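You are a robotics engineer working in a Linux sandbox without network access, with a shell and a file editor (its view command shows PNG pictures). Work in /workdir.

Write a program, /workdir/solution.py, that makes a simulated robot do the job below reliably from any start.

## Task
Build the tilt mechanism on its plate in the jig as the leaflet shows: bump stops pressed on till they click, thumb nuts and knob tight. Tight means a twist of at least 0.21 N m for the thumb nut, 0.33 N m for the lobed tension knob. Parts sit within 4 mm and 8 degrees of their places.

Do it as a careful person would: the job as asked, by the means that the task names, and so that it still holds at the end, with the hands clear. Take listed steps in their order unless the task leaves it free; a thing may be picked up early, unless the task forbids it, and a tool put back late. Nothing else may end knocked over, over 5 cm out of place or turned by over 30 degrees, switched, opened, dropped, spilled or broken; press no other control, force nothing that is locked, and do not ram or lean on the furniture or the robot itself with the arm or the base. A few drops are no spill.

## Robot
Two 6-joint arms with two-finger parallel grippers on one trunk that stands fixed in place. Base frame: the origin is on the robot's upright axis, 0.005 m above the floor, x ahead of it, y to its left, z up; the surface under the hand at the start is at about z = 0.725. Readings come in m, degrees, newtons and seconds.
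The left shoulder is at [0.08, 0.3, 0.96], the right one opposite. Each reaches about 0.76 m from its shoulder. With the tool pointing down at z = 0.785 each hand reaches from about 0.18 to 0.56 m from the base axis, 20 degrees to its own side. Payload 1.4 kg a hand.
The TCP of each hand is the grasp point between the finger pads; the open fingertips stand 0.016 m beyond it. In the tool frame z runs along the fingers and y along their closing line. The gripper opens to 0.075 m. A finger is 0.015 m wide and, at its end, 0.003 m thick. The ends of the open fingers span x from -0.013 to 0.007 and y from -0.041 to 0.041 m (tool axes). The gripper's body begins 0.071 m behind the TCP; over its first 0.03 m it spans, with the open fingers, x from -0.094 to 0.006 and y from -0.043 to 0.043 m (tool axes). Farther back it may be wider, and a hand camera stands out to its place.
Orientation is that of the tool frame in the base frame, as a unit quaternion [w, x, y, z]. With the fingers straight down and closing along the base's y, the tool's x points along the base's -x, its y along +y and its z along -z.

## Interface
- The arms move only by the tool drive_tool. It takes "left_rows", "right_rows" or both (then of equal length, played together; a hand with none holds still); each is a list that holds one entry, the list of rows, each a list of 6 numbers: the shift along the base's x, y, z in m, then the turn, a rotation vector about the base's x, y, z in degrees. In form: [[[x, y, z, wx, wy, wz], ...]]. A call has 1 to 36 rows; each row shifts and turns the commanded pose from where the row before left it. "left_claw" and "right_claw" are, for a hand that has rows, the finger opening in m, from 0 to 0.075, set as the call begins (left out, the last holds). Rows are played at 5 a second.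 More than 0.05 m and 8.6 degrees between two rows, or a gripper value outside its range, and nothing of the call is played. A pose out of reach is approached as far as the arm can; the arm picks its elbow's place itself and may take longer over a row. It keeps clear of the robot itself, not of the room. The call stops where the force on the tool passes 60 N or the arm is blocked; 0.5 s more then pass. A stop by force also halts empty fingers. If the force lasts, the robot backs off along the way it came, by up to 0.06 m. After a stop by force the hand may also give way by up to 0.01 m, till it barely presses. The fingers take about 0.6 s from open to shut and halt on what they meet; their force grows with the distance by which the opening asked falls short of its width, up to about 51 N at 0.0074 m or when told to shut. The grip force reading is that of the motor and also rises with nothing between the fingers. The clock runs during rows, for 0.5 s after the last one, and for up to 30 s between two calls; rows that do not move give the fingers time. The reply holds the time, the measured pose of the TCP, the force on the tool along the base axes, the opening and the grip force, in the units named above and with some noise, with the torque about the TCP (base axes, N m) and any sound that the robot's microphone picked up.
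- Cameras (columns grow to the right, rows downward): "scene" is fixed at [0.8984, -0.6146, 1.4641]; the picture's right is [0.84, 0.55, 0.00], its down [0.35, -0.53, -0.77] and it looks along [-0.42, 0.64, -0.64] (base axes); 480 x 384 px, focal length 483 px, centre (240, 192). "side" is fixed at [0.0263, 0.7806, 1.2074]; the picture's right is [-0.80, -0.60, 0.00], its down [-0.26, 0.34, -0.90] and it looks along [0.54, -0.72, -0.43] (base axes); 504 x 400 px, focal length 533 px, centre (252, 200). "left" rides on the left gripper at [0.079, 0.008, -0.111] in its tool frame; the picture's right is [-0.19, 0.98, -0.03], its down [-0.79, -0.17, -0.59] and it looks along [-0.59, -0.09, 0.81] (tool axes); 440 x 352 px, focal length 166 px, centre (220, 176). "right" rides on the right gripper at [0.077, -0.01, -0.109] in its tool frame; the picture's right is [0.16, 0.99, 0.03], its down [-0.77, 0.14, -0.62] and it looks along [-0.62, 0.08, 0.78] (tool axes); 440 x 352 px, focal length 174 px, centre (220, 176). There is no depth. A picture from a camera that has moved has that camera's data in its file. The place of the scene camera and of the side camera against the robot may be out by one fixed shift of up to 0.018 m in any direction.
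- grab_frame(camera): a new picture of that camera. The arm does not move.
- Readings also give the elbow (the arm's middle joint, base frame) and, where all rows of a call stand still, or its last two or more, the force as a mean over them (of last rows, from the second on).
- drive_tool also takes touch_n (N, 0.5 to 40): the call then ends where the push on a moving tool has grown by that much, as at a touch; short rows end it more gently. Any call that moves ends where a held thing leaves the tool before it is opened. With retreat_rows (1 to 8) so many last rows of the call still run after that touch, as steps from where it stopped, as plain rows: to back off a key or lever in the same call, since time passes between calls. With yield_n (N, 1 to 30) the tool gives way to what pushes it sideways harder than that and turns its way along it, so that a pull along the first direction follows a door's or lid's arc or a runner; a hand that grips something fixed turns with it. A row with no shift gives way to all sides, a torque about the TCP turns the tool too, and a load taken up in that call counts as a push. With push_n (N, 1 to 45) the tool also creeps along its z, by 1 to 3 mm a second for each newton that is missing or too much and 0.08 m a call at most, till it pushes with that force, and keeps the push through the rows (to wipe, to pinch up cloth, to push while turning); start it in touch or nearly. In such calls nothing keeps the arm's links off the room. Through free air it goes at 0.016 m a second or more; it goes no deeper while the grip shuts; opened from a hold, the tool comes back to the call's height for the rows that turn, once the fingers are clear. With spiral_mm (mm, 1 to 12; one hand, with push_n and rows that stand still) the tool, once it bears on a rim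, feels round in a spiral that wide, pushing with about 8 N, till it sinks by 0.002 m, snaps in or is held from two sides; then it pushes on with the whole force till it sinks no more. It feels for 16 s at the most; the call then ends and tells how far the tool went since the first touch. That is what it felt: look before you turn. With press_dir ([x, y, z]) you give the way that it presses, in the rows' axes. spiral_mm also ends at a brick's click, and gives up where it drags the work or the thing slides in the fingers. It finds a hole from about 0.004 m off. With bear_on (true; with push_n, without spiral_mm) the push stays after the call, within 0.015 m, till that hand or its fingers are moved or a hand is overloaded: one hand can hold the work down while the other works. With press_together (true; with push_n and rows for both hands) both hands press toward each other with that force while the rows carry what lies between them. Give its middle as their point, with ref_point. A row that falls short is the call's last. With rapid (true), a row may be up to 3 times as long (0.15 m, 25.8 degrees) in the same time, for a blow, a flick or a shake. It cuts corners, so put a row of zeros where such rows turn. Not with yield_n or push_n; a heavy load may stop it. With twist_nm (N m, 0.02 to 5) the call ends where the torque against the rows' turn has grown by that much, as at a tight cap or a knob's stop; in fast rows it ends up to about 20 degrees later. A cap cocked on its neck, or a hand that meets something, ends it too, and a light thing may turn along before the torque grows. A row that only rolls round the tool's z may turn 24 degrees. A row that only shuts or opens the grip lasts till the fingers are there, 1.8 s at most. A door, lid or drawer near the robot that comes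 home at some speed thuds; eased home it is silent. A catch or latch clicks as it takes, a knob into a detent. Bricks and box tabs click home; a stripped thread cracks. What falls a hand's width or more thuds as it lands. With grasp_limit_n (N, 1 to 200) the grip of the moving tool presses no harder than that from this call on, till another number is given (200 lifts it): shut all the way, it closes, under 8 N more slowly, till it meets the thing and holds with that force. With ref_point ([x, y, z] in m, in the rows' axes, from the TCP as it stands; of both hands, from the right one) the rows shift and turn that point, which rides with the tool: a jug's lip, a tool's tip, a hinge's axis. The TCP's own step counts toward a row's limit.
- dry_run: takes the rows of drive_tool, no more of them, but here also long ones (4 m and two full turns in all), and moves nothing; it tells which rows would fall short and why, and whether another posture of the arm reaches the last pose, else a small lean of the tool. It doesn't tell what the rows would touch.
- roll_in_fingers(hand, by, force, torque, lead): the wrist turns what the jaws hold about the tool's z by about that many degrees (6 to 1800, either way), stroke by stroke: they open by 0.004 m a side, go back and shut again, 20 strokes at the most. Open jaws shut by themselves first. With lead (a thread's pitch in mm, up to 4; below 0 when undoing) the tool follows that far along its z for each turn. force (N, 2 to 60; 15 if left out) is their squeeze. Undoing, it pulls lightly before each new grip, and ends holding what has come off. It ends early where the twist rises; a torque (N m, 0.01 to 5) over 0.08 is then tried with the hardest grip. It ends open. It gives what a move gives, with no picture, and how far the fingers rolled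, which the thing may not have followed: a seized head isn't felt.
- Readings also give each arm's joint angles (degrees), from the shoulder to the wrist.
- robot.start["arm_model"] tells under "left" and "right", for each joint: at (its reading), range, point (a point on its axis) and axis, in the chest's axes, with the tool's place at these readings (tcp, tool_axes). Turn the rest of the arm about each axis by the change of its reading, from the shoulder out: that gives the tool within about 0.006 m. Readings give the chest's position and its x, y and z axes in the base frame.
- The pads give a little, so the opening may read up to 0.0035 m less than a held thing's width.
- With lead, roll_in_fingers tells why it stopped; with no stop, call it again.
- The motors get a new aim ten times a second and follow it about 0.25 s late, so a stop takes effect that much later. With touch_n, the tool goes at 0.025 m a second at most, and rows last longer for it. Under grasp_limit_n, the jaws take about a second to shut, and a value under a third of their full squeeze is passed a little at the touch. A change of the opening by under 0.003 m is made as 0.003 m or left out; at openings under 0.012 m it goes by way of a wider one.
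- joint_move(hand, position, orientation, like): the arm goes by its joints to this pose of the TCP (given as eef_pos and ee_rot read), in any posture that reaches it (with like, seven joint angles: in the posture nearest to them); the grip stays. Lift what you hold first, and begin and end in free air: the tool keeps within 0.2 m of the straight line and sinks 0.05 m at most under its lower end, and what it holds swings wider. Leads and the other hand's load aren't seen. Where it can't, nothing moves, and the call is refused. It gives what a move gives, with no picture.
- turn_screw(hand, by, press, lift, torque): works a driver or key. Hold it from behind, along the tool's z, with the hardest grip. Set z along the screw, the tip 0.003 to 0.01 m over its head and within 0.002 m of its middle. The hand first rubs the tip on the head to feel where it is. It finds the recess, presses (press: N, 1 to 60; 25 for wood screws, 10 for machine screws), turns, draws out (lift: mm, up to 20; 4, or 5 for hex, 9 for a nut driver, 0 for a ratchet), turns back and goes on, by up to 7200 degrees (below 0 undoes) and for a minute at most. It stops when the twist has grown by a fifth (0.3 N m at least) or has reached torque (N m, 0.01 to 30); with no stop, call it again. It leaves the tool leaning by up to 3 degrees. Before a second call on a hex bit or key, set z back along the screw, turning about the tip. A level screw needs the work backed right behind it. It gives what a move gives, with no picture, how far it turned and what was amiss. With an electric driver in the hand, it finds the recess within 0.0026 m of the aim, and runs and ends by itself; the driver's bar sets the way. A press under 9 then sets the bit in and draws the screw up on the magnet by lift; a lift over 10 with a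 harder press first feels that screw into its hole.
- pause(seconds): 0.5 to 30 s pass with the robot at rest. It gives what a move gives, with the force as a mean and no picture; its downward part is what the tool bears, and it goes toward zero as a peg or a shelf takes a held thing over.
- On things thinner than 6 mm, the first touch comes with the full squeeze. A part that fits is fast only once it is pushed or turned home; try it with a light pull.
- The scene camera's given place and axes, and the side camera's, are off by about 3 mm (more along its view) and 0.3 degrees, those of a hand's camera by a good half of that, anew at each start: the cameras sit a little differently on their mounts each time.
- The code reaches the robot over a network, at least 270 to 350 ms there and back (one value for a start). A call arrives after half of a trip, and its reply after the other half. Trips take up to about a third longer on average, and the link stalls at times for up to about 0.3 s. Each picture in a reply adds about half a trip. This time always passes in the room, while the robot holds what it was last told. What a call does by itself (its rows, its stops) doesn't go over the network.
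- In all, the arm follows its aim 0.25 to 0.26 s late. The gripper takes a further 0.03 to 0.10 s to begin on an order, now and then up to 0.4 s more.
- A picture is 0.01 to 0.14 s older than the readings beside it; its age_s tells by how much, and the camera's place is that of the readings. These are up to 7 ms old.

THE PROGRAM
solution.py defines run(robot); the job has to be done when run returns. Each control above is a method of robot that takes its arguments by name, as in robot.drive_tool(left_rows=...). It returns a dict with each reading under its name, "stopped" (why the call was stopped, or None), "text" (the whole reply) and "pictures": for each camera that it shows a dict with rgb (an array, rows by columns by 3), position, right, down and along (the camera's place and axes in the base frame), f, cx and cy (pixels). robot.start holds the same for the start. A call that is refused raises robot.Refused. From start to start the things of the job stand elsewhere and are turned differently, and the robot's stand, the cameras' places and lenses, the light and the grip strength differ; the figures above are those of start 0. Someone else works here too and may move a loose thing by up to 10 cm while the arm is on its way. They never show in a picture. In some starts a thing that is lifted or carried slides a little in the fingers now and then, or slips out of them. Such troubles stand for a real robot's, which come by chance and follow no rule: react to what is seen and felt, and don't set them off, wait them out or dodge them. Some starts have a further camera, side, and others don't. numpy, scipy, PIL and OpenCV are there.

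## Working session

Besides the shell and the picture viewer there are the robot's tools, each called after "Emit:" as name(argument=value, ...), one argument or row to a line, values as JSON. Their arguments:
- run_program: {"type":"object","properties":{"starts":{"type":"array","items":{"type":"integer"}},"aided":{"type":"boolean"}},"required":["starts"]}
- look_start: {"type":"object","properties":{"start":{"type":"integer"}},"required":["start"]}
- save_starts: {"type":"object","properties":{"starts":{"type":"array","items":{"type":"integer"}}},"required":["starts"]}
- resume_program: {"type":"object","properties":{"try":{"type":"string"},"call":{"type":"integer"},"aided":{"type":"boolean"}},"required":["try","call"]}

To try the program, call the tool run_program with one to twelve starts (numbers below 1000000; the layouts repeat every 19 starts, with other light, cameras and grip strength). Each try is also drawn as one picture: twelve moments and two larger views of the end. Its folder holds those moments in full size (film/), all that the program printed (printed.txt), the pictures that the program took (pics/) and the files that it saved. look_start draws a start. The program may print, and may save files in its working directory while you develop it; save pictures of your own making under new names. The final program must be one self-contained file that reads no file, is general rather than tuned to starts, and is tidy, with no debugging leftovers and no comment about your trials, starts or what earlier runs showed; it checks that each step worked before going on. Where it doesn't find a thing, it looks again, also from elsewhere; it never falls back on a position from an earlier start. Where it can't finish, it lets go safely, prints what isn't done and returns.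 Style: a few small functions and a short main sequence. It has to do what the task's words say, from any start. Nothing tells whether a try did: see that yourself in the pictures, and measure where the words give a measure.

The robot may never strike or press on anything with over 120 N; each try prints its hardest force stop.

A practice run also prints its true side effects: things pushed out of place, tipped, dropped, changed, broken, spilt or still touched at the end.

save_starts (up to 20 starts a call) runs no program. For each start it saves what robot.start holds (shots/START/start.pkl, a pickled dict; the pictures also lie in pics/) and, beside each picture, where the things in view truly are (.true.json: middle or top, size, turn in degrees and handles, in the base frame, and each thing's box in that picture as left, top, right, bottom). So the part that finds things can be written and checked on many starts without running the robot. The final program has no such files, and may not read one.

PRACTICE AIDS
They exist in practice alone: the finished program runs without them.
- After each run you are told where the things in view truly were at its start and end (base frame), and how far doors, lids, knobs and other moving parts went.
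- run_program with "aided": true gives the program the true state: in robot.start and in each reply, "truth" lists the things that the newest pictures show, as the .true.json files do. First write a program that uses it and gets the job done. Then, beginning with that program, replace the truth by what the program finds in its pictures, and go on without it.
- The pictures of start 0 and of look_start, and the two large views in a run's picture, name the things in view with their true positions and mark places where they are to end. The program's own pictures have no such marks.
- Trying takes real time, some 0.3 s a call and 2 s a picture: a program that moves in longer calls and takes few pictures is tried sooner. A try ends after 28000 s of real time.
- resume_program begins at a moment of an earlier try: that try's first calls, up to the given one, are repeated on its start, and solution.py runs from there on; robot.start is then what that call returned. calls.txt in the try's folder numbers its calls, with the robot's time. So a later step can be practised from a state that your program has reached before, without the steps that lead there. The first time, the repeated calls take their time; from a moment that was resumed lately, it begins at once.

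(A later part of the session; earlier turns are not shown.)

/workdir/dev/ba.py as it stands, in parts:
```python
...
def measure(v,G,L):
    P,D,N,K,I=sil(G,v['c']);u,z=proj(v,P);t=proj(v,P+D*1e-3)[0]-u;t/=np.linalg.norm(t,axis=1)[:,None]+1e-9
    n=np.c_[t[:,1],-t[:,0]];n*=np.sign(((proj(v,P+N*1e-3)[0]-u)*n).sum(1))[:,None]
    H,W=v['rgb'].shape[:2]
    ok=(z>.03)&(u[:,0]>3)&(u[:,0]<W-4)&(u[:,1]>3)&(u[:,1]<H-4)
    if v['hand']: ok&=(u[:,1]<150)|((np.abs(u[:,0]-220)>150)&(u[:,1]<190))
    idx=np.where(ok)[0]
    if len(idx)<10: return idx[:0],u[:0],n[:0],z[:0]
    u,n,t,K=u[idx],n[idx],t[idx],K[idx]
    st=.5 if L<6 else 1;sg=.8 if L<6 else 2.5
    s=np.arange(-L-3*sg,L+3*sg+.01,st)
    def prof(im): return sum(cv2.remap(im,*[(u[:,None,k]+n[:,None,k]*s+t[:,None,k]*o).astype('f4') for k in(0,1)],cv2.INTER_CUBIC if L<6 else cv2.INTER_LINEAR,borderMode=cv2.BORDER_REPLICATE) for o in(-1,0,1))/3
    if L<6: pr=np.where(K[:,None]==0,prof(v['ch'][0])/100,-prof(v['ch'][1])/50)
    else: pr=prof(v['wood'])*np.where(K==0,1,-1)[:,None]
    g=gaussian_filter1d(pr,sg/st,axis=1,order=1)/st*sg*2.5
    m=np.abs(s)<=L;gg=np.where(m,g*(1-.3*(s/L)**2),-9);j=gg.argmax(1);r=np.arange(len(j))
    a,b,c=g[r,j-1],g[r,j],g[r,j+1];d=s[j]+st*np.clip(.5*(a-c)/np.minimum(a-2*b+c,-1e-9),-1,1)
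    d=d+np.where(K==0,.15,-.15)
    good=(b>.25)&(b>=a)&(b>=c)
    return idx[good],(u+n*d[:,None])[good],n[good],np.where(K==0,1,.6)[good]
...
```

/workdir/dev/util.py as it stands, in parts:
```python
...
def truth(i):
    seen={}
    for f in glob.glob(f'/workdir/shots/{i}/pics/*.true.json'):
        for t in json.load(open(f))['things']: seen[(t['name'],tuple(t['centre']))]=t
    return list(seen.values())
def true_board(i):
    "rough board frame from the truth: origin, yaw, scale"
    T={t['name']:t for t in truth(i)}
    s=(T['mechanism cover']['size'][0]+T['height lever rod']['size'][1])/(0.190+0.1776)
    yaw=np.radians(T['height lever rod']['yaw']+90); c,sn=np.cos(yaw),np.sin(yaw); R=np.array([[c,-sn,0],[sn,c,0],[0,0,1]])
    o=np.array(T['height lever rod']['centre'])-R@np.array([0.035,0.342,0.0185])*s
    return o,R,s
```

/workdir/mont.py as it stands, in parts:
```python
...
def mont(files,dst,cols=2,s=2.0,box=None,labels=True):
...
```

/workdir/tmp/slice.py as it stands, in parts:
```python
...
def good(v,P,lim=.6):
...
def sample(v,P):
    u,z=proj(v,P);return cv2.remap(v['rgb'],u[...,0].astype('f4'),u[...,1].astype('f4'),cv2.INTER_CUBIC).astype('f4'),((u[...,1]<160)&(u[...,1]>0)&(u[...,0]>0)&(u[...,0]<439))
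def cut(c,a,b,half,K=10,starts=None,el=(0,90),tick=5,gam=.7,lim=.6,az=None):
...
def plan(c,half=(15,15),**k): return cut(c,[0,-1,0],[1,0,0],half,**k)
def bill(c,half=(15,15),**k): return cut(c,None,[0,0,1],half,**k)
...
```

```bash
cd /workdir && for f in tmp/ba2.py tmp/arm.py tmp/arm2.py tmp/slice.py mont.py; do echo "#### $f"; cat $f; done
```

```text
#### tmp/ba2.py
import sys;sys.path.insert(0,'/workdir/dev')
from ba import *
V=[];B={}
for st in (0,3,7,9,13,16):
    v,B[st]=load_run(f'/workdir/runs/005_start{st}',st);V+=v
v,_=load_run('/workdir/runs/006_start3',3);V+=v[:21]
G=dict(G0);keys=[k for k in G if k!='py']
for v in V: track(v,G)
for it in range(3):
    A=np.zeros((len(keys)+2,)*2);b=np.zeros(len(keys)+2)
    for v in V:
        if v['n']<60 or v['np']<20: continue
        idx,m,n,w=measure(v,G,2.5);P=sil(G,v['c'])[0][idx];r=((proj(v,P)[0]-m)*n).sum(1)
        q=(P-v['c'])@v['R'].T;gq=np.c_[n,-(n*q[:,:2]).sum(1)/q[:,2]]*v['f']/q[:,2:];gw=gq@v['R'];J=np.c_[-gw,np.cross(gw,P-v['c'])]
        JG=np.array([((sil({**G,k:G[k]+.01},v['c'])[0][idx]-P)*gw).sum(1)/.01 for k in keys]+[w==1,w!=1]).T
        W=w/(1+(r/.4)**2);Hi=np.linalg.inv(J.T@(J*W[:,None])+np.eye(6)*1);C=JG.T@(J*W[:,None])
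        A+=JG.T@(JG*W[:,None])-C@Hi@C.T;b+=JG.T@(W*r)-C@Hi@(J.T@(W*r))
    d=-np.linalg.solve(A+np.eye(len(A))*1e-2,b);print('bias',d[-2:]);d=-np.linalg.solve(A[:-2,:-2]+np.eye(len(keys))*1e-2,b[:-2])
    for k,x in zip(keys,d): G[k]+=x
    for v in V: track(v,G,sp=.03,sr=.2,sched=(5,2.5,2.5))
    print({k:round(float(x),2) for k,x in G.items()},np.median([v['rms'] for v in V]))
for v in V: v.pop('ch');v.pop('wood')
pickle.dump((V,B,G),open('tmp/ba.pkl','wb'))
#### tmp/arm.py
import sys;sys.path.insert(0,'/workdir/dev')
from ba import *
from kin import *
from scipy.optimize import least_squares
V,B,G=pickle.load(open('tmp/ba.pkl','rb'))
def chain(h,q):
    s=1 if h=='left' else -1;q=np.radians(q)
    Z=lambda a:np.array([[np.cos(a),-np.sin(a),0],[np.sin(a),np.cos(a),0],[0,0,1]]);Y=lambda a:np.array([[np.cos(a),0,np.sin(a)],[0,1,0],[-np.sin(a),0,np.cos(a)]]);X=lambda a:np.array([[1,0,0],[0,np.cos(a),-np.sin(a)],[0,np.sin(a),np.cos(a)]])
    p=np.array([.06,.3*s,.96]);R=Z(-s*q[0]);pts=[p];ax=[np.array([0,0,-s])]
    p=p+R@[.02,0,0];R=R@Y(q[1]);pts+=[p];ax+=[R[:,1]]
    p=p+R@[0,0,L1];R=R@Y(q[2]);pts+=[p];ax+=[R[:,1]]
    p=p+R@[-.06,0,.245];R=R@Y(q[3]);pts+=[p];ax+=[R[:,1]]
    p=p+R@[0,0,L3];R=R@X(-s*(q[4]-np.pi/2));pts+=[p];ax+=[-s*R[:,0]]
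    R=R@Z(-s*q[5]);pts+=[p];ax+=[-s*R[:,2]]
    return p+R@[OFF,0,L4],R,np.array(pts),np.array(ax)
def rd(v):
    h=v['name'];r=v['read'];q=r[h+'_ee_rot'];p=np.array(r[h+'_eef_pos']);R=Rot.from_quat([*q[1:],q[0]]).as_matrix()
    return p,R,np.delete(r[h+'_joint angles'],2)
if __name__=='__main__':
  for st in (0,3,9):
    o,Rb,s=B[st]
    for v in V:
        if v['start']!=st or not v['hand'] or v['np']<25 or v['n']<70: continue
        p,R,q=rd(v);h=v['name']
        pf,Rf,pts,ax=chain(h,q)
        ct=o+s*Rb@v['c'];Rt=v['R']@Rb.T
        dR=Rt.T@v['Rr'];pt=ct+dR@(p-v['position'])
        w=Rot.from_matrix(dR).as_rotvec(degrees=True)
        J=np.vstack([np.cross(ax,p-pts).T,ax.T]);dq=np.degrees(np.linalg.solve(J,np.r_[pt-p,np.radians(w)]))
        print(st,h[0],np.round(q).astype(int),'fk',np.round((pf-p)*1e3,1),'dp',np.round((pt-p)*1e3,1),'dw tool',np.round(R.T@w,1),'dq',np.round(dq,1))
#### tmp/arm2.py
import sys;sys.path.insert(0,'/workdir/tmp')
from arm import *
def grav(h,q):
    p,R,pts,ax=chain(h,q)
    com=[(pts[1]+pts[2])/2,(pts[2]+pts[3])/2,pts[4],pts[4]+R[:,2]*.07];m=[1.2,1.2,.5,.8];first=[1,2,3,5]
    return np.array([sum(np.cross(c-pts[j],[0,0,-9.81*mm])@ax[j] for c,mm,f in zip(com,m,first) if j<=f) for j in range(6)])
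def fit(st,mode,show=False):
    o,Rb,s=B[st];U=[v for v in V if v['start']==st and v['hand'] and v['np']>=10 and v['n']>=50]
    prev={}
    for v in V:
        if v['start']==st and v['hand']:
            q=rd(v)[2];v['dir']=np.sign(q-prev.get(v['name'],q));prev[v['name']]=q
    pre=[]
    for v in U:
        p,R,q=rd(v);pf,Rf,_,_=chain(v['name'],q);Hh=np.linalg.inv(np.linalg.inv(v['H']*3+np.eye(6))+np.diag([.0003**2]*3+[.001**2]*3))
        pre.append((q,Rf.T@(v['position']-pf),v['Rr']@Rf,grav(v['name'],q),np.linalg.cholesky(Hh).T))
    sig=np.array([3]*6+[.3*('g' in mode)]*6+[.5*('b' in mode)]*6+[.5*('d' in mode)]*6+[1.5]*3+[.15]*3)+1e-9
    def res(x,raw=False):
        Rj=Rb@Rot.from_rotvec([0,0,x[3]*.01]).as_matrix();oj=o+x[:3]*1e-3;sj=s*(1+x[4]*.01);out=[]
        for v,(q,cp,cR,g,Lc) in zip(U,pre):
            a=(x[5:35] if v['name']=='left' else x[35:65])*sig
            p,R,_,_=chain(v['name'],q+a[:6]+a[6:12]*g+a[12:18]*np.tanh(g/.05)+a[18:24]*v['dir'])
            c=p+R@(cp+a[24:27]*1e-3);Rc=cR@(R@Rot.from_rotvec(a[27:30],degrees=True).as_matrix()).T
            e=np.r_[Rj.T@(c-oj)/sj-v['c'],Rot.from_matrix((Rc@Rj).T@v['R']).as_rotvec()]
            out.append(np.r_[e[:3]*1e3,np.degrees(e[3:])] if raw else Lc@e)
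        return np.array(out) if raw else np.r_[np.concatenate(out),x[5:]]
    x=np.zeros(65);act=np.where(np.r_[np.ones(5),sig,sig]>1e-8)[0]
    for it in range(12):
        r0=res(x)
        if it<4:
            J=np.zeros((len(r0),65))
            for k in act: d=np.zeros(65);d[k]=1e-3;J[:,k]=(res(x+d)-r0)/1e-3
            J[-60:,5:]=np.eye(60)
        w=1/(1+(r0/2)**2) if it>1 else np.ones(len(r0));w[-60:]=1
        A=J.T@(J*w[:,None]);x=x-np.linalg.solve(A,J.T@(w*r0))
    e=res(x,True);C=np.linalg.inv(A);r=type('r',(),dict(cost=np.log1p((res(x)/2)**2).sum()*2))
    print(st,mode,len(U),'cost %.0f'%r.cost,'medabs',np.round(np.median(np.abs(e),0),2),'board',np.round(x[:5],2),'+-',np.round(np.sqrt(np.diag(C))[:5],2))
    if show:
        for k in (5,35): print('   ',*[np.round(a,2) for a in (x[k:k+30]*sig).reshape(5,6)])
    return x
if __name__=='__main__':
  for st in (0,3,9,16):
    for mode in ('','g','gb','gd','gbd'): fit(st,mode,mode=='gbd')
#### tmp/slice.py
import sys;sys.path.insert(0,'/workdir/dev');sys.path.insert(0,'/workdir')
from ba import *
from mont import mont
V,B,G=pickle.load(open('/workdir/tmp/ba.pkl','rb'))
def good(v,P,lim=.6):
    if not v['hand'] or v['n']<25 or 'H' not in v: return False
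    u,z=proj(v,P)
    if not(z>.03 and 5<u[0]<435 and 5<u[1]<150): return False
    q=(P-v['c'])@v['R'].T;Js=[]
    for n in np.eye(2):
        gw=np.r_[n,-(n@q[:2])/q[2]]*v['f']/q[2]@v['R'];Js.append(np.r_[-gw,np.cross(gw,P-v['c'])])
    J=np.array(Js);C=J@np.linalg.inv(v['H']+np.eye(6))@J.T
    return np.sqrt(np.trace(C))*z/v['f']*1e3<lim
def sample(v,P):
    u,z=proj(v,P);return cv2.remap(v['rgb'],u[...,0].astype('f4'),u[...,1].astype('f4'),cv2.INTER_CUBIC).astype('f4'),((u[...,1]<160)&(u[...,1]>0)&(u[...,0]>0)&(u[...,0]<439))
def cut(c,a,b,half,K=10,starts=None,el=(0,90),tick=5,gam=.7,lim=.6,az=None):
    "mean picture on plane through c (mm); a: right axis (None = facing camera), b: up axis"
    c=np.array(c,float);hx,hy=half;vv,uu=np.mgrid[-hy*K:hy*K+1,-hx*K:hx*K+1]/K;acc=0;ws=1e-9;n=0
    for v in V:
        if starts and v['start'] not in starts or not good(v,c*1e-3,lim): continue
        d=v['c']-c*1e-3;e=np.degrees(np.arcsin(d[2]/np.linalg.norm(d)))
        if not el[0]<=e<=el[1]: continue
        aa=np.array(a,float) if a is not None else np.array([-d[1],d[0],0])/np.hypot(d[0],d[1])
        w=(v['f']/proj(v,c*1e-3)[1]/1000)**3
        if a is not None: w*=abs(np.cross(aa,b)@d/np.linalg.norm(d))**2
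        im,m=sample(v,(c+uu[...,None]*aa-vv[...,None]*np.array(b))*1e-3);acc=acc+im*(m*w)[...,None];ws=ws+m*w;n+=1
    if n==0: return np.zeros((*uu.shape,3),'u1')
    im=(np.clip(acc/ws[...,None]/255,0,1)**gam*255).astype('u1')[...,::-1].copy()
    for t in range(-hx//tick*tick,hx+1,tick):
        for s in range(-hy//tick*tick,hy+1,tick): cv2.circle(im,((t+hx)*K,(s+hy)*K),2 if t==0 or s==0 else 1,(0,255,0) if t or s else (0,0,255),-1)
    cv2.putText(im,'%g,%g,%g n%d'%(*c,n),(2,12),0,.42,(0,255,255));return im
def plan(c,half=(15,15),**k): return cut(c,[0,-1,0],[1,0,0],half,**k)
def bill(c,half=(15,15),**k): return cut(c,None,[0,0,1],half,**k)
if __name__=='__main__':
    ims=[plan((x,-3,8),(20,15),el=(35,90),K=8) for x in(-29,29)]+[plan((-27,-33,12),(20,15),K=8),plan((27,-33,12),(20,15),K=8),plan((0,27,12),(20,15),K=8)]
    ims+=[plan((x,y,48),(20,15),K=8) for x in(-27,27) for y in(-80,80)]+[plan((0,-34,97),(20,15),K=8)]
    ims+=[plan((x,y,3.7),(20,15),K=8) for x,y in((-27,80),(-27,-80),(0,-34),(-30,51),(67,51))]
    mont(ims,'/workdir/tmp/a.png',5,1)
#### mont.py
import sys,cv2,numpy as np,os
def mont(files,dst,cols=2,s=2.0,box=None,labels=True):
    ims=[]
    for f in files:
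        im=cv2.imread(f) if isinstance(f,str) else f
        if box: im=im[box[1]:box[3],box[0]:box[2]]
        im=cv2.resize(im,None,fx=s,fy=s,interpolation=cv2.INTER_CUBIC)
        if labels and isinstance(f,str): cv2.putText(im,os.path.basename(f)[:-4],(4,16),0,0.55,(0,255,255),1)
        ims.append(im)
    H=max(i.shape[0] for i in ims);W=max(i.shape[1] for i in ims)
    ims=[cv2.copyMakeBorder(i,0,H-i.shape[0],0,W-i.shape[1],0) for i in ims]
    while len(ims)%cols: ims.append(ims[0]*0)
    cv2.imwrite(dst,np.vstack([np.hstack(ims[i:i+cols]) for i in range(0,len(ims),cols)]))
if __name__=='__main__':
    import argparse
    p=argparse.ArgumentParser();p.add_argument('files',nargs='+');p.add_argument('-c',type=int,default=2);p.add_argument('-s',type=float,default=2);p.add_argument('-o',default='/workdir/tmp/a.png');p.add_argument('-b',type=int,nargs=4)
    a=p.parse_args();mont(a.files,a.o,a.c,a.s,a.b)
```

View /workdir/leaflet.png

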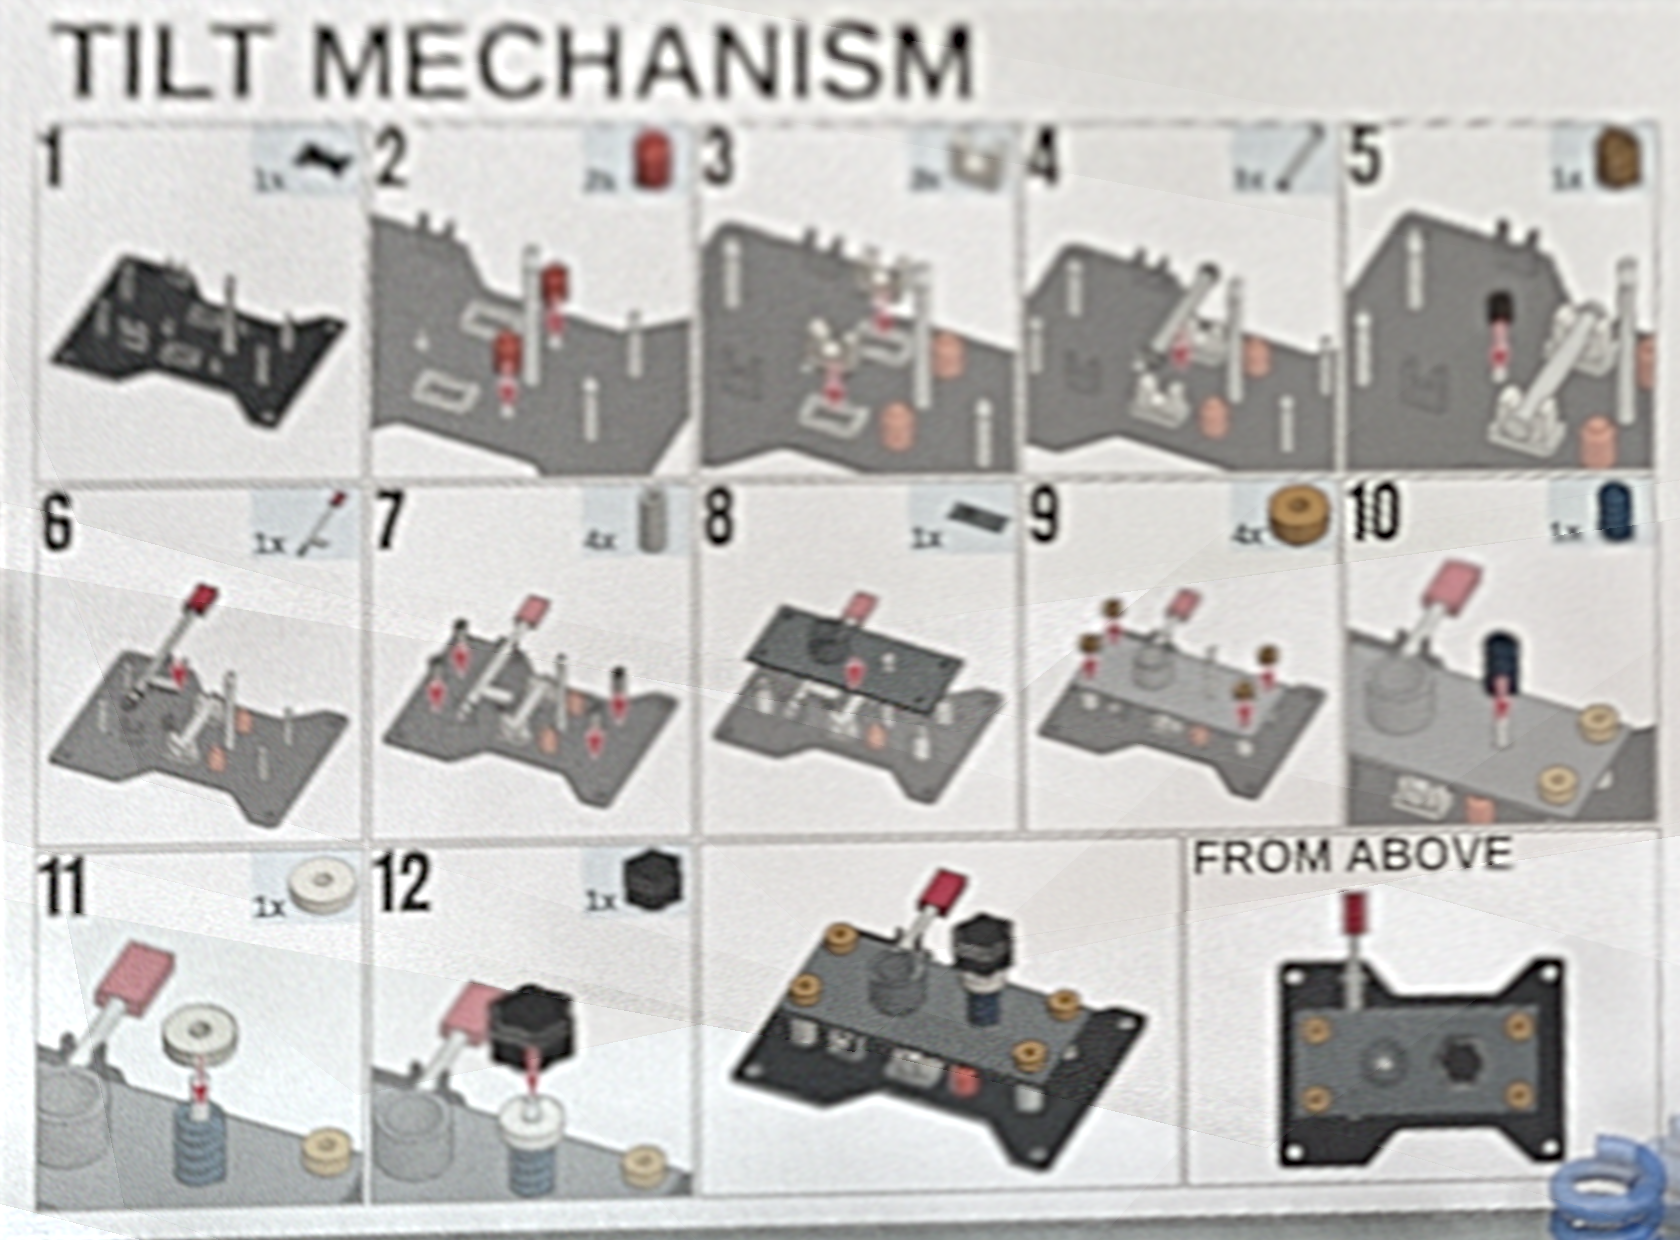

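```bash
cd /workdir && export OMP_NUM_THREADS=1 && sed -i 's/d=d+np.where(K==0,.15,-.15)/d=d+np.where(K==0,.15,.15)/' dev/ba.py && time python tmp/ba2.py && python mont.py start0/pics/000_scene.png start0/pics/000_side.png start0/pics/000_left.png start0/pics/000_right.png -c 2 -s 1.8
```

```text
bias [-0.0467 -0.0973]
{'T': 3.73, 'px': 81.41, 'py': 115.0, 'wx': 53.61, 'a1': 44.44, 'a2': 19.15, 'b1': -57.56, 'b2': -88.24, 'bx0': -115.05, 'bx1': 171.93, 'by0': -383.38, 'by1': 383.34, 'bt': 10.14} 0.08727814547215468
bias [-0.0471 -0.098 ]
{'T': 3.74, 'px': 81.42, 'py': 115.0, 'wx': 53.62, 'a1': 44.41, 'a2': 19.14, 'b1': -57.54, 'b2': -88.22, 'bx0': -115.05, 'bx1': 171.94, 'by0': -383.29, 'by1': 383.23, 'bt': 10.13} 0.08510643464996742
bias [-0.0469 -0.0986]
{'T': 3.74, 'px': 81.43, 'py': 115.0, 'wx': 53.63, 'a1': 44.41, 'a2': 19.14, 'b1': -57.54, 'b2': -88.22, 'bx0': -115.04, 'bx1': 171.94, 'by0': -383.3, 'by1': 383.2, 'bt': 10.15} 0.08465997857408017
real	0m42.624s
user	0m42.004s
sys	0m0.333s
```

View /workdir/tmp/a.png

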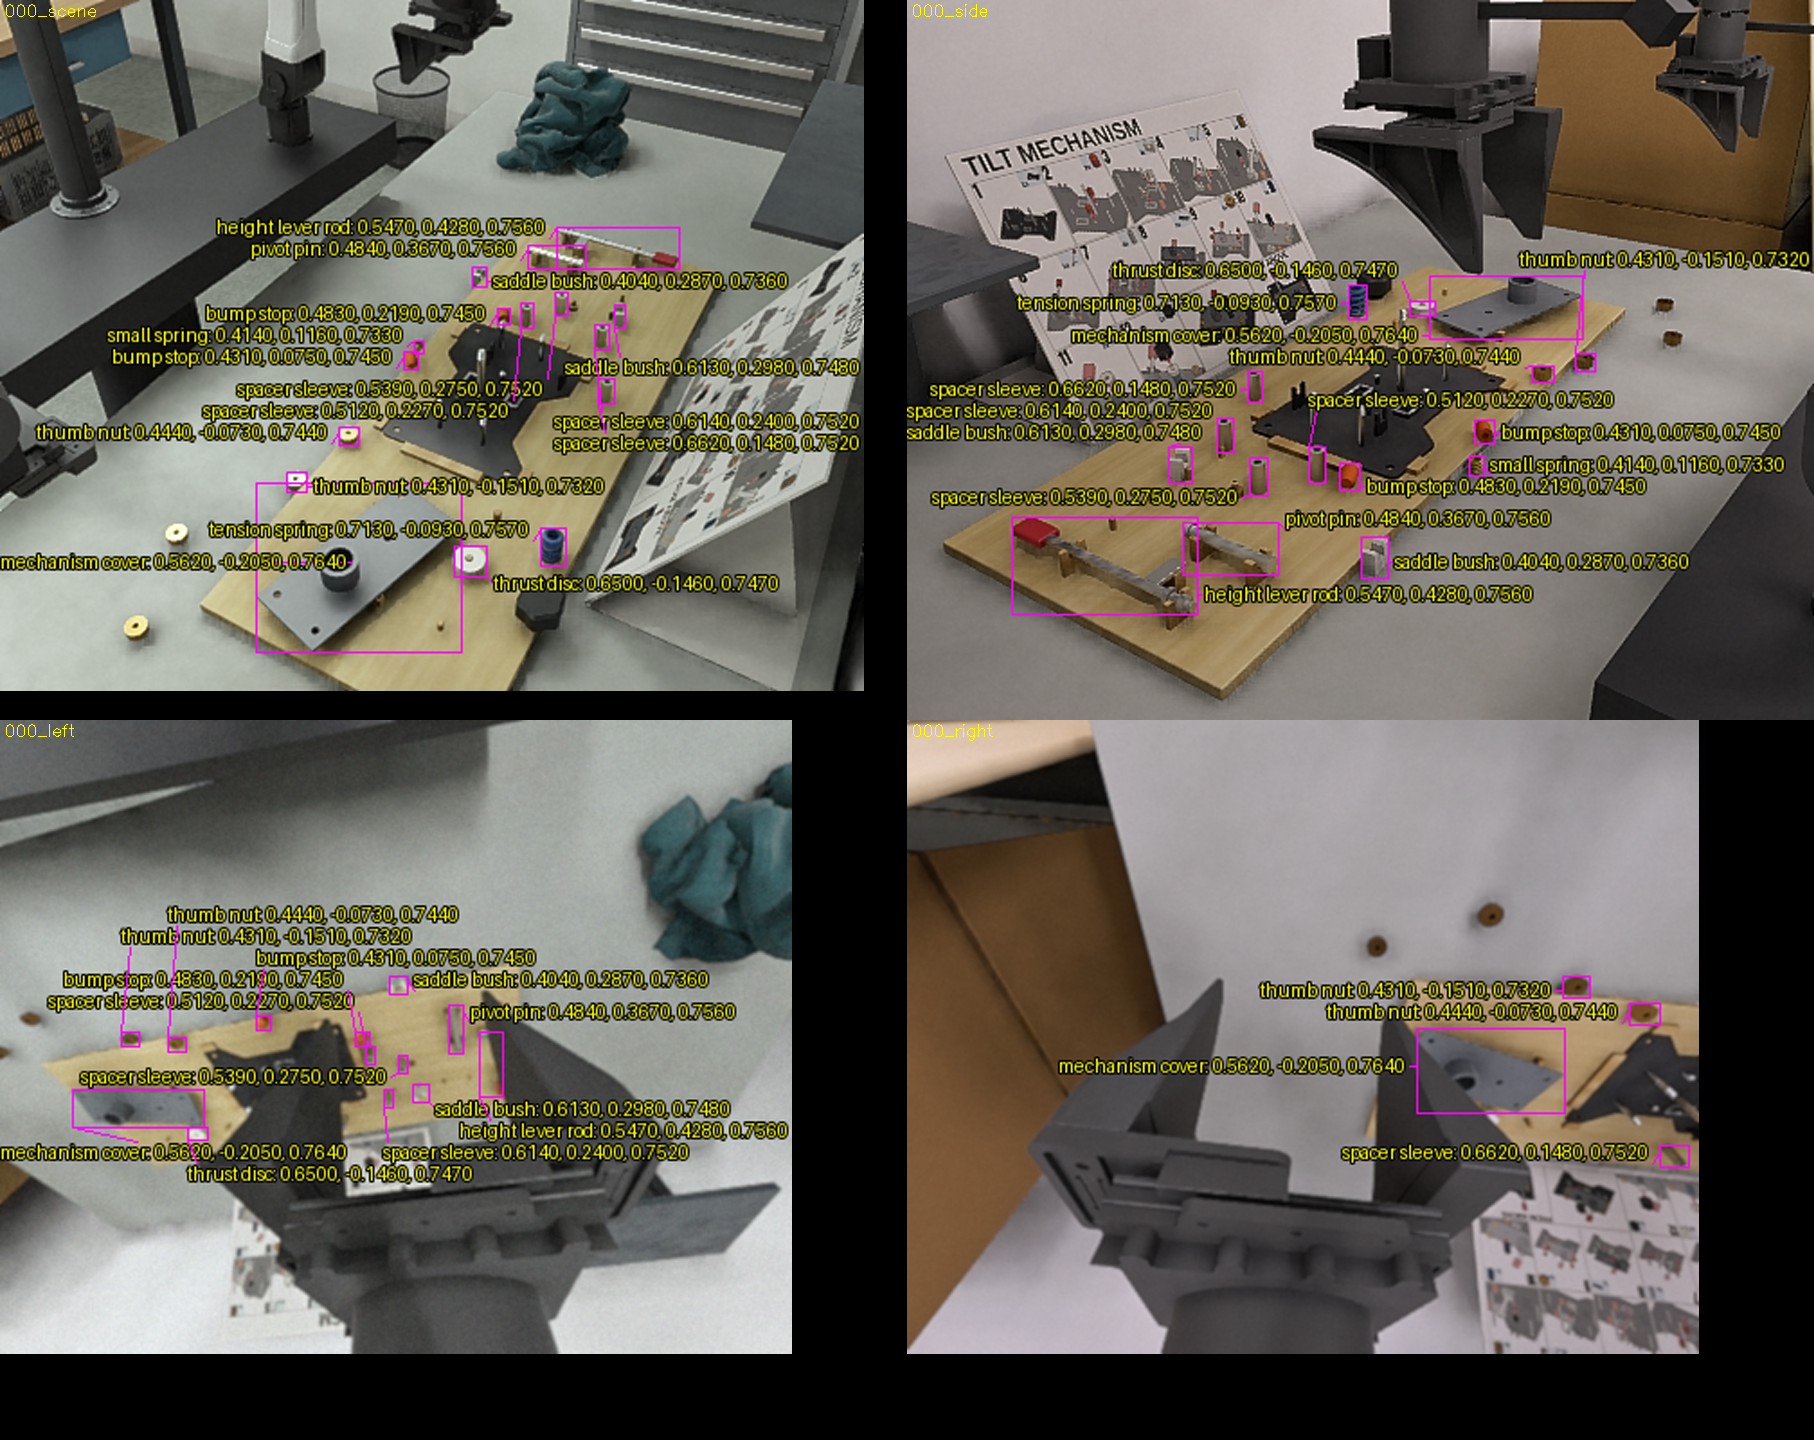

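```bash
cd /workdir && export OMP_NUM_THREADS=1 && cat > tmp/s1.py <<'E'
import sys;sys.path.insert(0,'/workdir/tmp')
from slice import *
ims=[bill((x,y,25),(12,25),K=8,el=(0,45),lim=.8) for x,y in((-27,84),(27,84),(-27,-77.3),(27,-77.3),(-28.7,-31),(28.7,-31),(0,30.5))]
ims+=[bill((0,-30.7,25),(12,25),K=8,el=(0,45),lim=.8),bill((0,-30.7,75),(12,25),K=8,el=(0,45),lim=.8)]
ims+=[cut((x,y,25),[0,-1,0],[0,0,1],(12,25),K=8,el=(0,45),lim=.8) for x,y in((-33,53.5),(-29,53.5),(-25,53.5),(63,53.5),(67,53.5),(71,53.5),(-37,3.3),(20,3.3))]
mont(ims,'/workdir/tmp/a.png',9,1)
E
python tmp/s1.py
```

```text
(no output)
```

View /workdir/tmp/a.png

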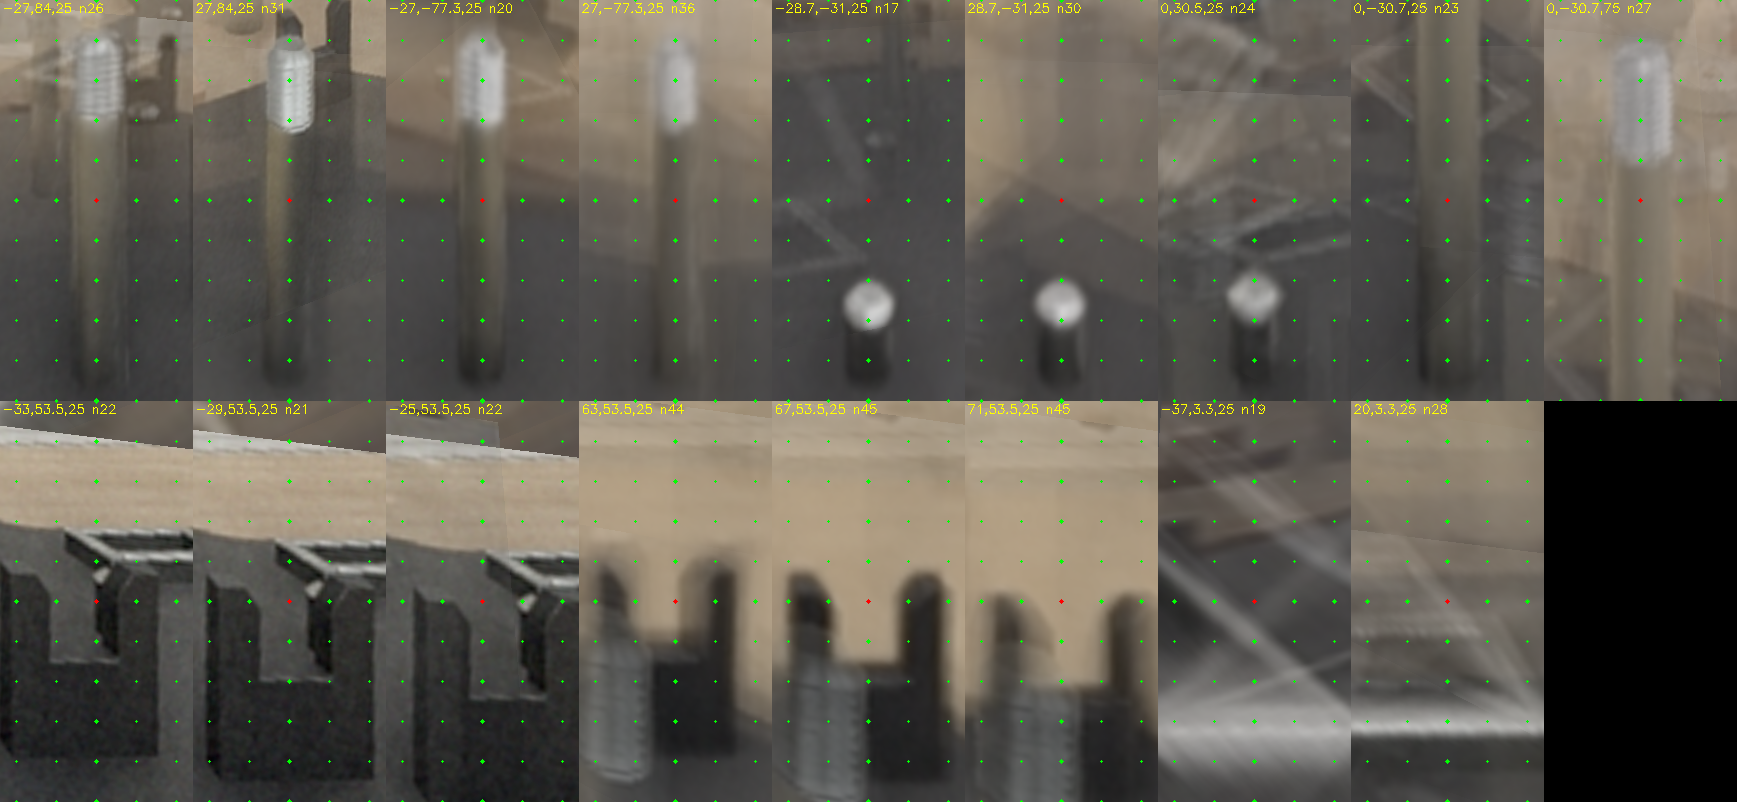

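```bash
cd /workdir && export OMP_NUM_THREADS=1 && cat > tmp/s2.py <<'E'
import sys;sys.path.insert(0,'/workdir/tmp')
from slice import *
from scipy.optimize import least_squares
def fitpt(c,r,zs):
    c=np.array(c,float);rows=[]
    for v in V:
        if not good(v,c*1e-3,.7): continue
        d=v['c']*1e3-c;D=np.linalg.norm(d)
        if D>260: continue
        a=np.array([-d[1],d[0],0])/np.hypot(d[0],d[1]);s=np.arange(-r-4,r+4.01,.1)
        P=c+s[None,:,None]*a+np.array(zs)[:,None,None]*[0,0,1]
        im,m=sample(v,P*1e-3);pr=im[...,2].mean(0);g=np.gradient(gaussian_filter1d(pr,3))
        i=np.argmax(np.where(np.abs(s+r)<2,g,-9));j=np.argmin(np.where(np.abs(s-r)<2,g,9))
        rows.append([*a[:2],(s[i]+s[j])/2,s[j]-s[i],100/D,np.hypot(d[0],d[1])/D])
    R=np.array(rows);f=least_squares(lambda x:(R[:,:2]@x-R[:,2])*R[:,4],[0,0],loss='cauchy',f_scale=.15)
    print(np.round(c[:2]+f.x,2),len(R),'w %.2f'%np.median(R[:,3]),'res %.2f'%np.median(np.abs(f.fun)))
for c in((-27,84,39),(27,84,39),(-27,-77.3,39),(27,-77.3,39)): fitpt(c,3,[-1,0,1])
fitpt((0,-30.7,87),4,[-2,0,2])
for c in((-28.7,-31,11.8),(28.7,-31,11.8),(0,30.5,12.6)): fitpt(c,3,[0])
ims=[plan((x,3.3,z),(20,15),el=(35,90),K=10) for z in(8,9,10) for x in(-28.7,28.7)]
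ims+=[plan((x,53.5,z),(20,15),el=(40,90),K=10) for z in(16,26.5,3.7) for x in(-29,67)]
mont(ims,'/workdir/tmp/a.png',4,1)
E
python tmp/s2.py
```

```text
[-27.04  84.44] 30 w 5.80 res 0.15
[26.7  84.32] 42 w 5.75 res 0.13
[-26.94 -76.97] 38 w 6.00 res 0.08
[ 26.15 -77.11] 45 w 5.50 res 0.16
[  0.03 -30.77] 51 w 7.70 res 0.26
[-28.82 -30.9 ] 32 w 5.50 res 0.09
[ 28.79 -30.73] 52 w 5.60 res 0.09
[-0.   30.64] 42 w 5.80 res 0.08
```

View /workdir/tmp/a.png

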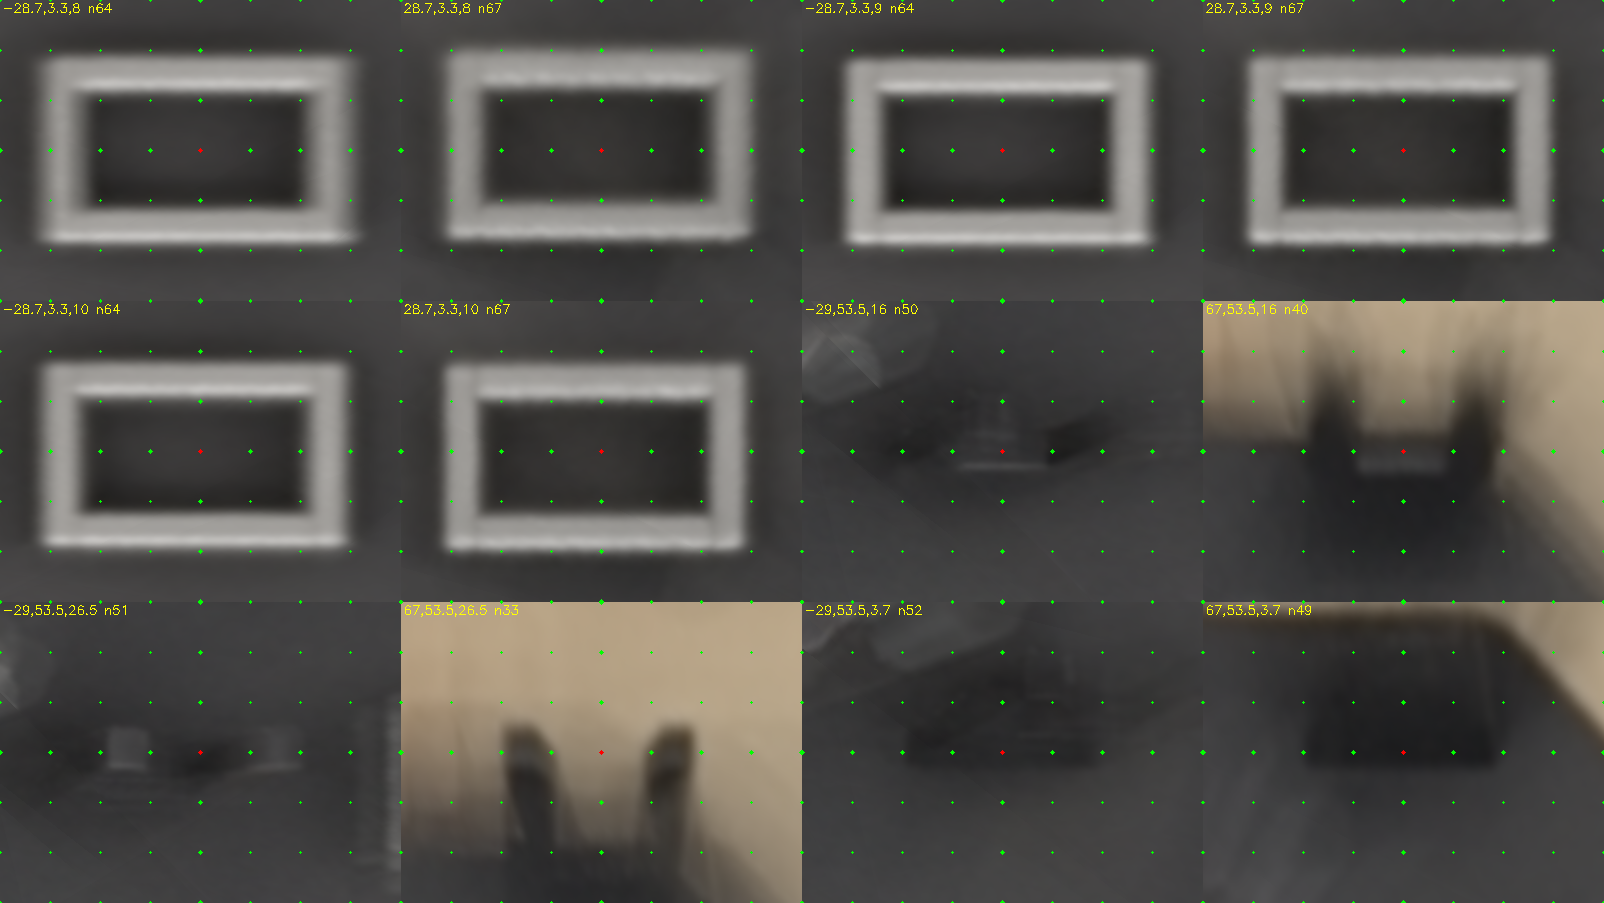

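```bash
cd /workdir && export OMP_NUM_THREADS=1
python - <<'E'
import sys;sys.path.insert(0,'dev')
from util import *
print(json.dumps(truth(0)[0]))
for i in (0,3,7,9,13,16):
    T={}
    for t in truth(i): T.setdefault(t['name'],t)
    s=T['mechanism cover']['size'][0]/.2
    print(i,round(s,3),{k[-10:]:(np.array(t['size'])/s*1e3).round(1).tolist() for k,t in T.items()})
E
cat > tmp/lay.py <<'E'
import sys;sys.path.insert(0,'/workdir/dev');sys.path.insert(0,'/workdir')
from util import *
from mont import mont
ims=[]
col={'bump stop':(0,0,255),'saddle bush':(255,255,255),'spacer sleeve':(150,150,150),'thumb nut':(0,200,200),'small spring':(0,120,160),'tension spring':(255,80,0),'thrust disc':(255,200,255),'lobed tension knob':(0,0,0)}
for i in range(19):
    o,R,s=true_board(i);o=o+R@[.009,0,0];s=s*.9583
    im=np.full((270,440,3),90,'u1');K=430
    px=lambda p:(int(220-p[1]*K),int(270-(p[0]-.17)*K))
    poly=lambda P,c:cv2.polylines(im,[np.array([px(p) for p in P])],True,c)
    poly([o+R@[x,y,0]*s for x,y in((-.12,-.4),(.18,-.4),(.18,.4),(-.12,.4))],(90,170,210));poly([o+R@[x,y,0]*s for x,y in((-.085,-.12),(.085,-.12),(.085,.12),(-.085,.12))],(0,0,0))
    for sg in(1,-1): cv2.circle(im,px((.06,.3*sg)),int(.49*K),(0,130,0))
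    for t in truth(i):
        if t['name'] in col:
            cv2.circle(im,px(t['centre']),4,col[t['name']],-1)
            if 'tilt' in str(t) or 'lying' in str(t): cv2.circle(im,px(t['centre']),7,(0,255,0))
        else:
            a=np.radians(t['yaw']);Q=np.array([[np.cos(a),-np.sin(a)],[np.sin(a),np.cos(a)]]);poly([t['centre'][:2]+Q@(np.array(t['size'][:2])*k/2) for k in((1,1),(1,-1),(-1,-1),(-1,1))],(255,200,150))
    cv2.putText(im,str(i),(3,14),0,.5,(0,255,255));ims.append(im)
mont(ims,'/workdir/tmp/a.png',4,1)
E
python tmp/lay.py
```

```text
{"name": "saddle bush", "centre": [0.404, 0.287, 0.736], "size": [0.024, 0.012, 0.022], "yaw": 99.0, "tilt": 0, "foot_top_z": [0.725, 0.747], "box": [216, 142, 226, 152]}
0 0.975 {'addle bush': [24.6, 12.3, 22.6], 'pivot pin': [14.4, 85.1, 14.4], 'all spring': [13.3, 13.3, 15.4], ' lever rod': [45.1, 186.7, 14.4], 'cer sleeve': [14.4, 14.4, 30.8], 'nism cover': [200.0, 85.1, 30.8], 'ion spring': [23.6, 23.6, 40.0], 'hrust disc': [32.8, 32.8, 8.2], 'bump stop': [16.4, 16.4, 21.5], 'thumb nut': [22.6, 22.6, 13.3]}
3 0.97 {'addle bush': [23.7, 12.4, 22.7], 'pivot pin': [14.4, 84.5, 14.4], 'all spring': [13.4, 13.4, 15.5], ' lever rod': [45.4, 186.6, 14.4], 'cer sleeve': [14.4, 14.4, 29.9], 'nism cover': [200.0, 84.5, 29.9], 'ion spring': [22.7, 22.7, 40.2], 'hrust disc': [32.0, 32.0, 8.2], 'bump stop': [16.5, 16.5, 21.6], 'thumb nut': [22.7, 22.7, 13.4]}
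7 0.925 {'addle bush': [23.8, 11.9, 22.7], 'pivot pin': [14.1, 85.4, 14.1], ' lever rod': [45.4, 187.0, 14.1], 'cer sleeve': [14.1, 14.1, 30.3], 'nism cover': [200.0, 85.4, 30.3], 'ion spring': [23.8, 23.8, 40.0], 'hrust disc': [32.4, 32.4, 7.6], 'bump stop': [16.2, 16.2, 21.6], 'thumb nut': [22.7, 22.7, 13.0]}
9 0.915 {'addle bush': [24.0, 12.0, 21.9], 'pivot pin': [14.2, 85.2, 14.2], 'all spring': [13.1, 13.1, 15.3], ' lever rod': [45.9, 186.9, 14.2], 'cer sleeve': [14.2, 14.2, 30.6], 'nism cover': [200.0, 85.2, 30.6], 'ion spring': [23.0, 23.0, 40.4], 'hrust disc': [32.8, 32.8, 7.7], 'bump stop': [16.4, 16.4, 20.8], 'thumb nut': [21.9, 21.9, 13.1]}
13 0.955 {'addle bush': [24.1, 12.6, 22.0], 'pivot pin': [13.6, 84.8, 13.6], 'all spring': [13.6, 13.6, 14.7], ' lever rod': [45.0, 186.4, 13.6], 'cer sleeve': [13.6, 13.6, 30.4], 'nism cover': [200.0, 84.8, 30.4], 'ion spring': [23.0, 23.0, 40.8], 'hrust disc': [32.5, 32.5, 8.4], 'bump stop': [15.7, 15.7, 20.9], 'thumb nut': [22.0, 22.0, 13.6]}
16 0.93 {'addle bush': [24.7, 11.8, 22.6], 'pivot pin': [14.0, 84.9, 14.0], 'all spring': [12.9, 12.9, 15.1], ' lever rod': [45.2, 187.1, 14.0], 'cer sleeve': [14.0, 14.0, 30.1], 'nism cover': [200.0, 84.9, 30.1], 'ion spring': [23.7, 23.7, 40.9], 'hrust disc': [32.3, 32.3, 8.6], 'bump stop': [16.1, 16.1, 21.5], 'thumb nut': [22.6, 22.6, 12.9]}
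```

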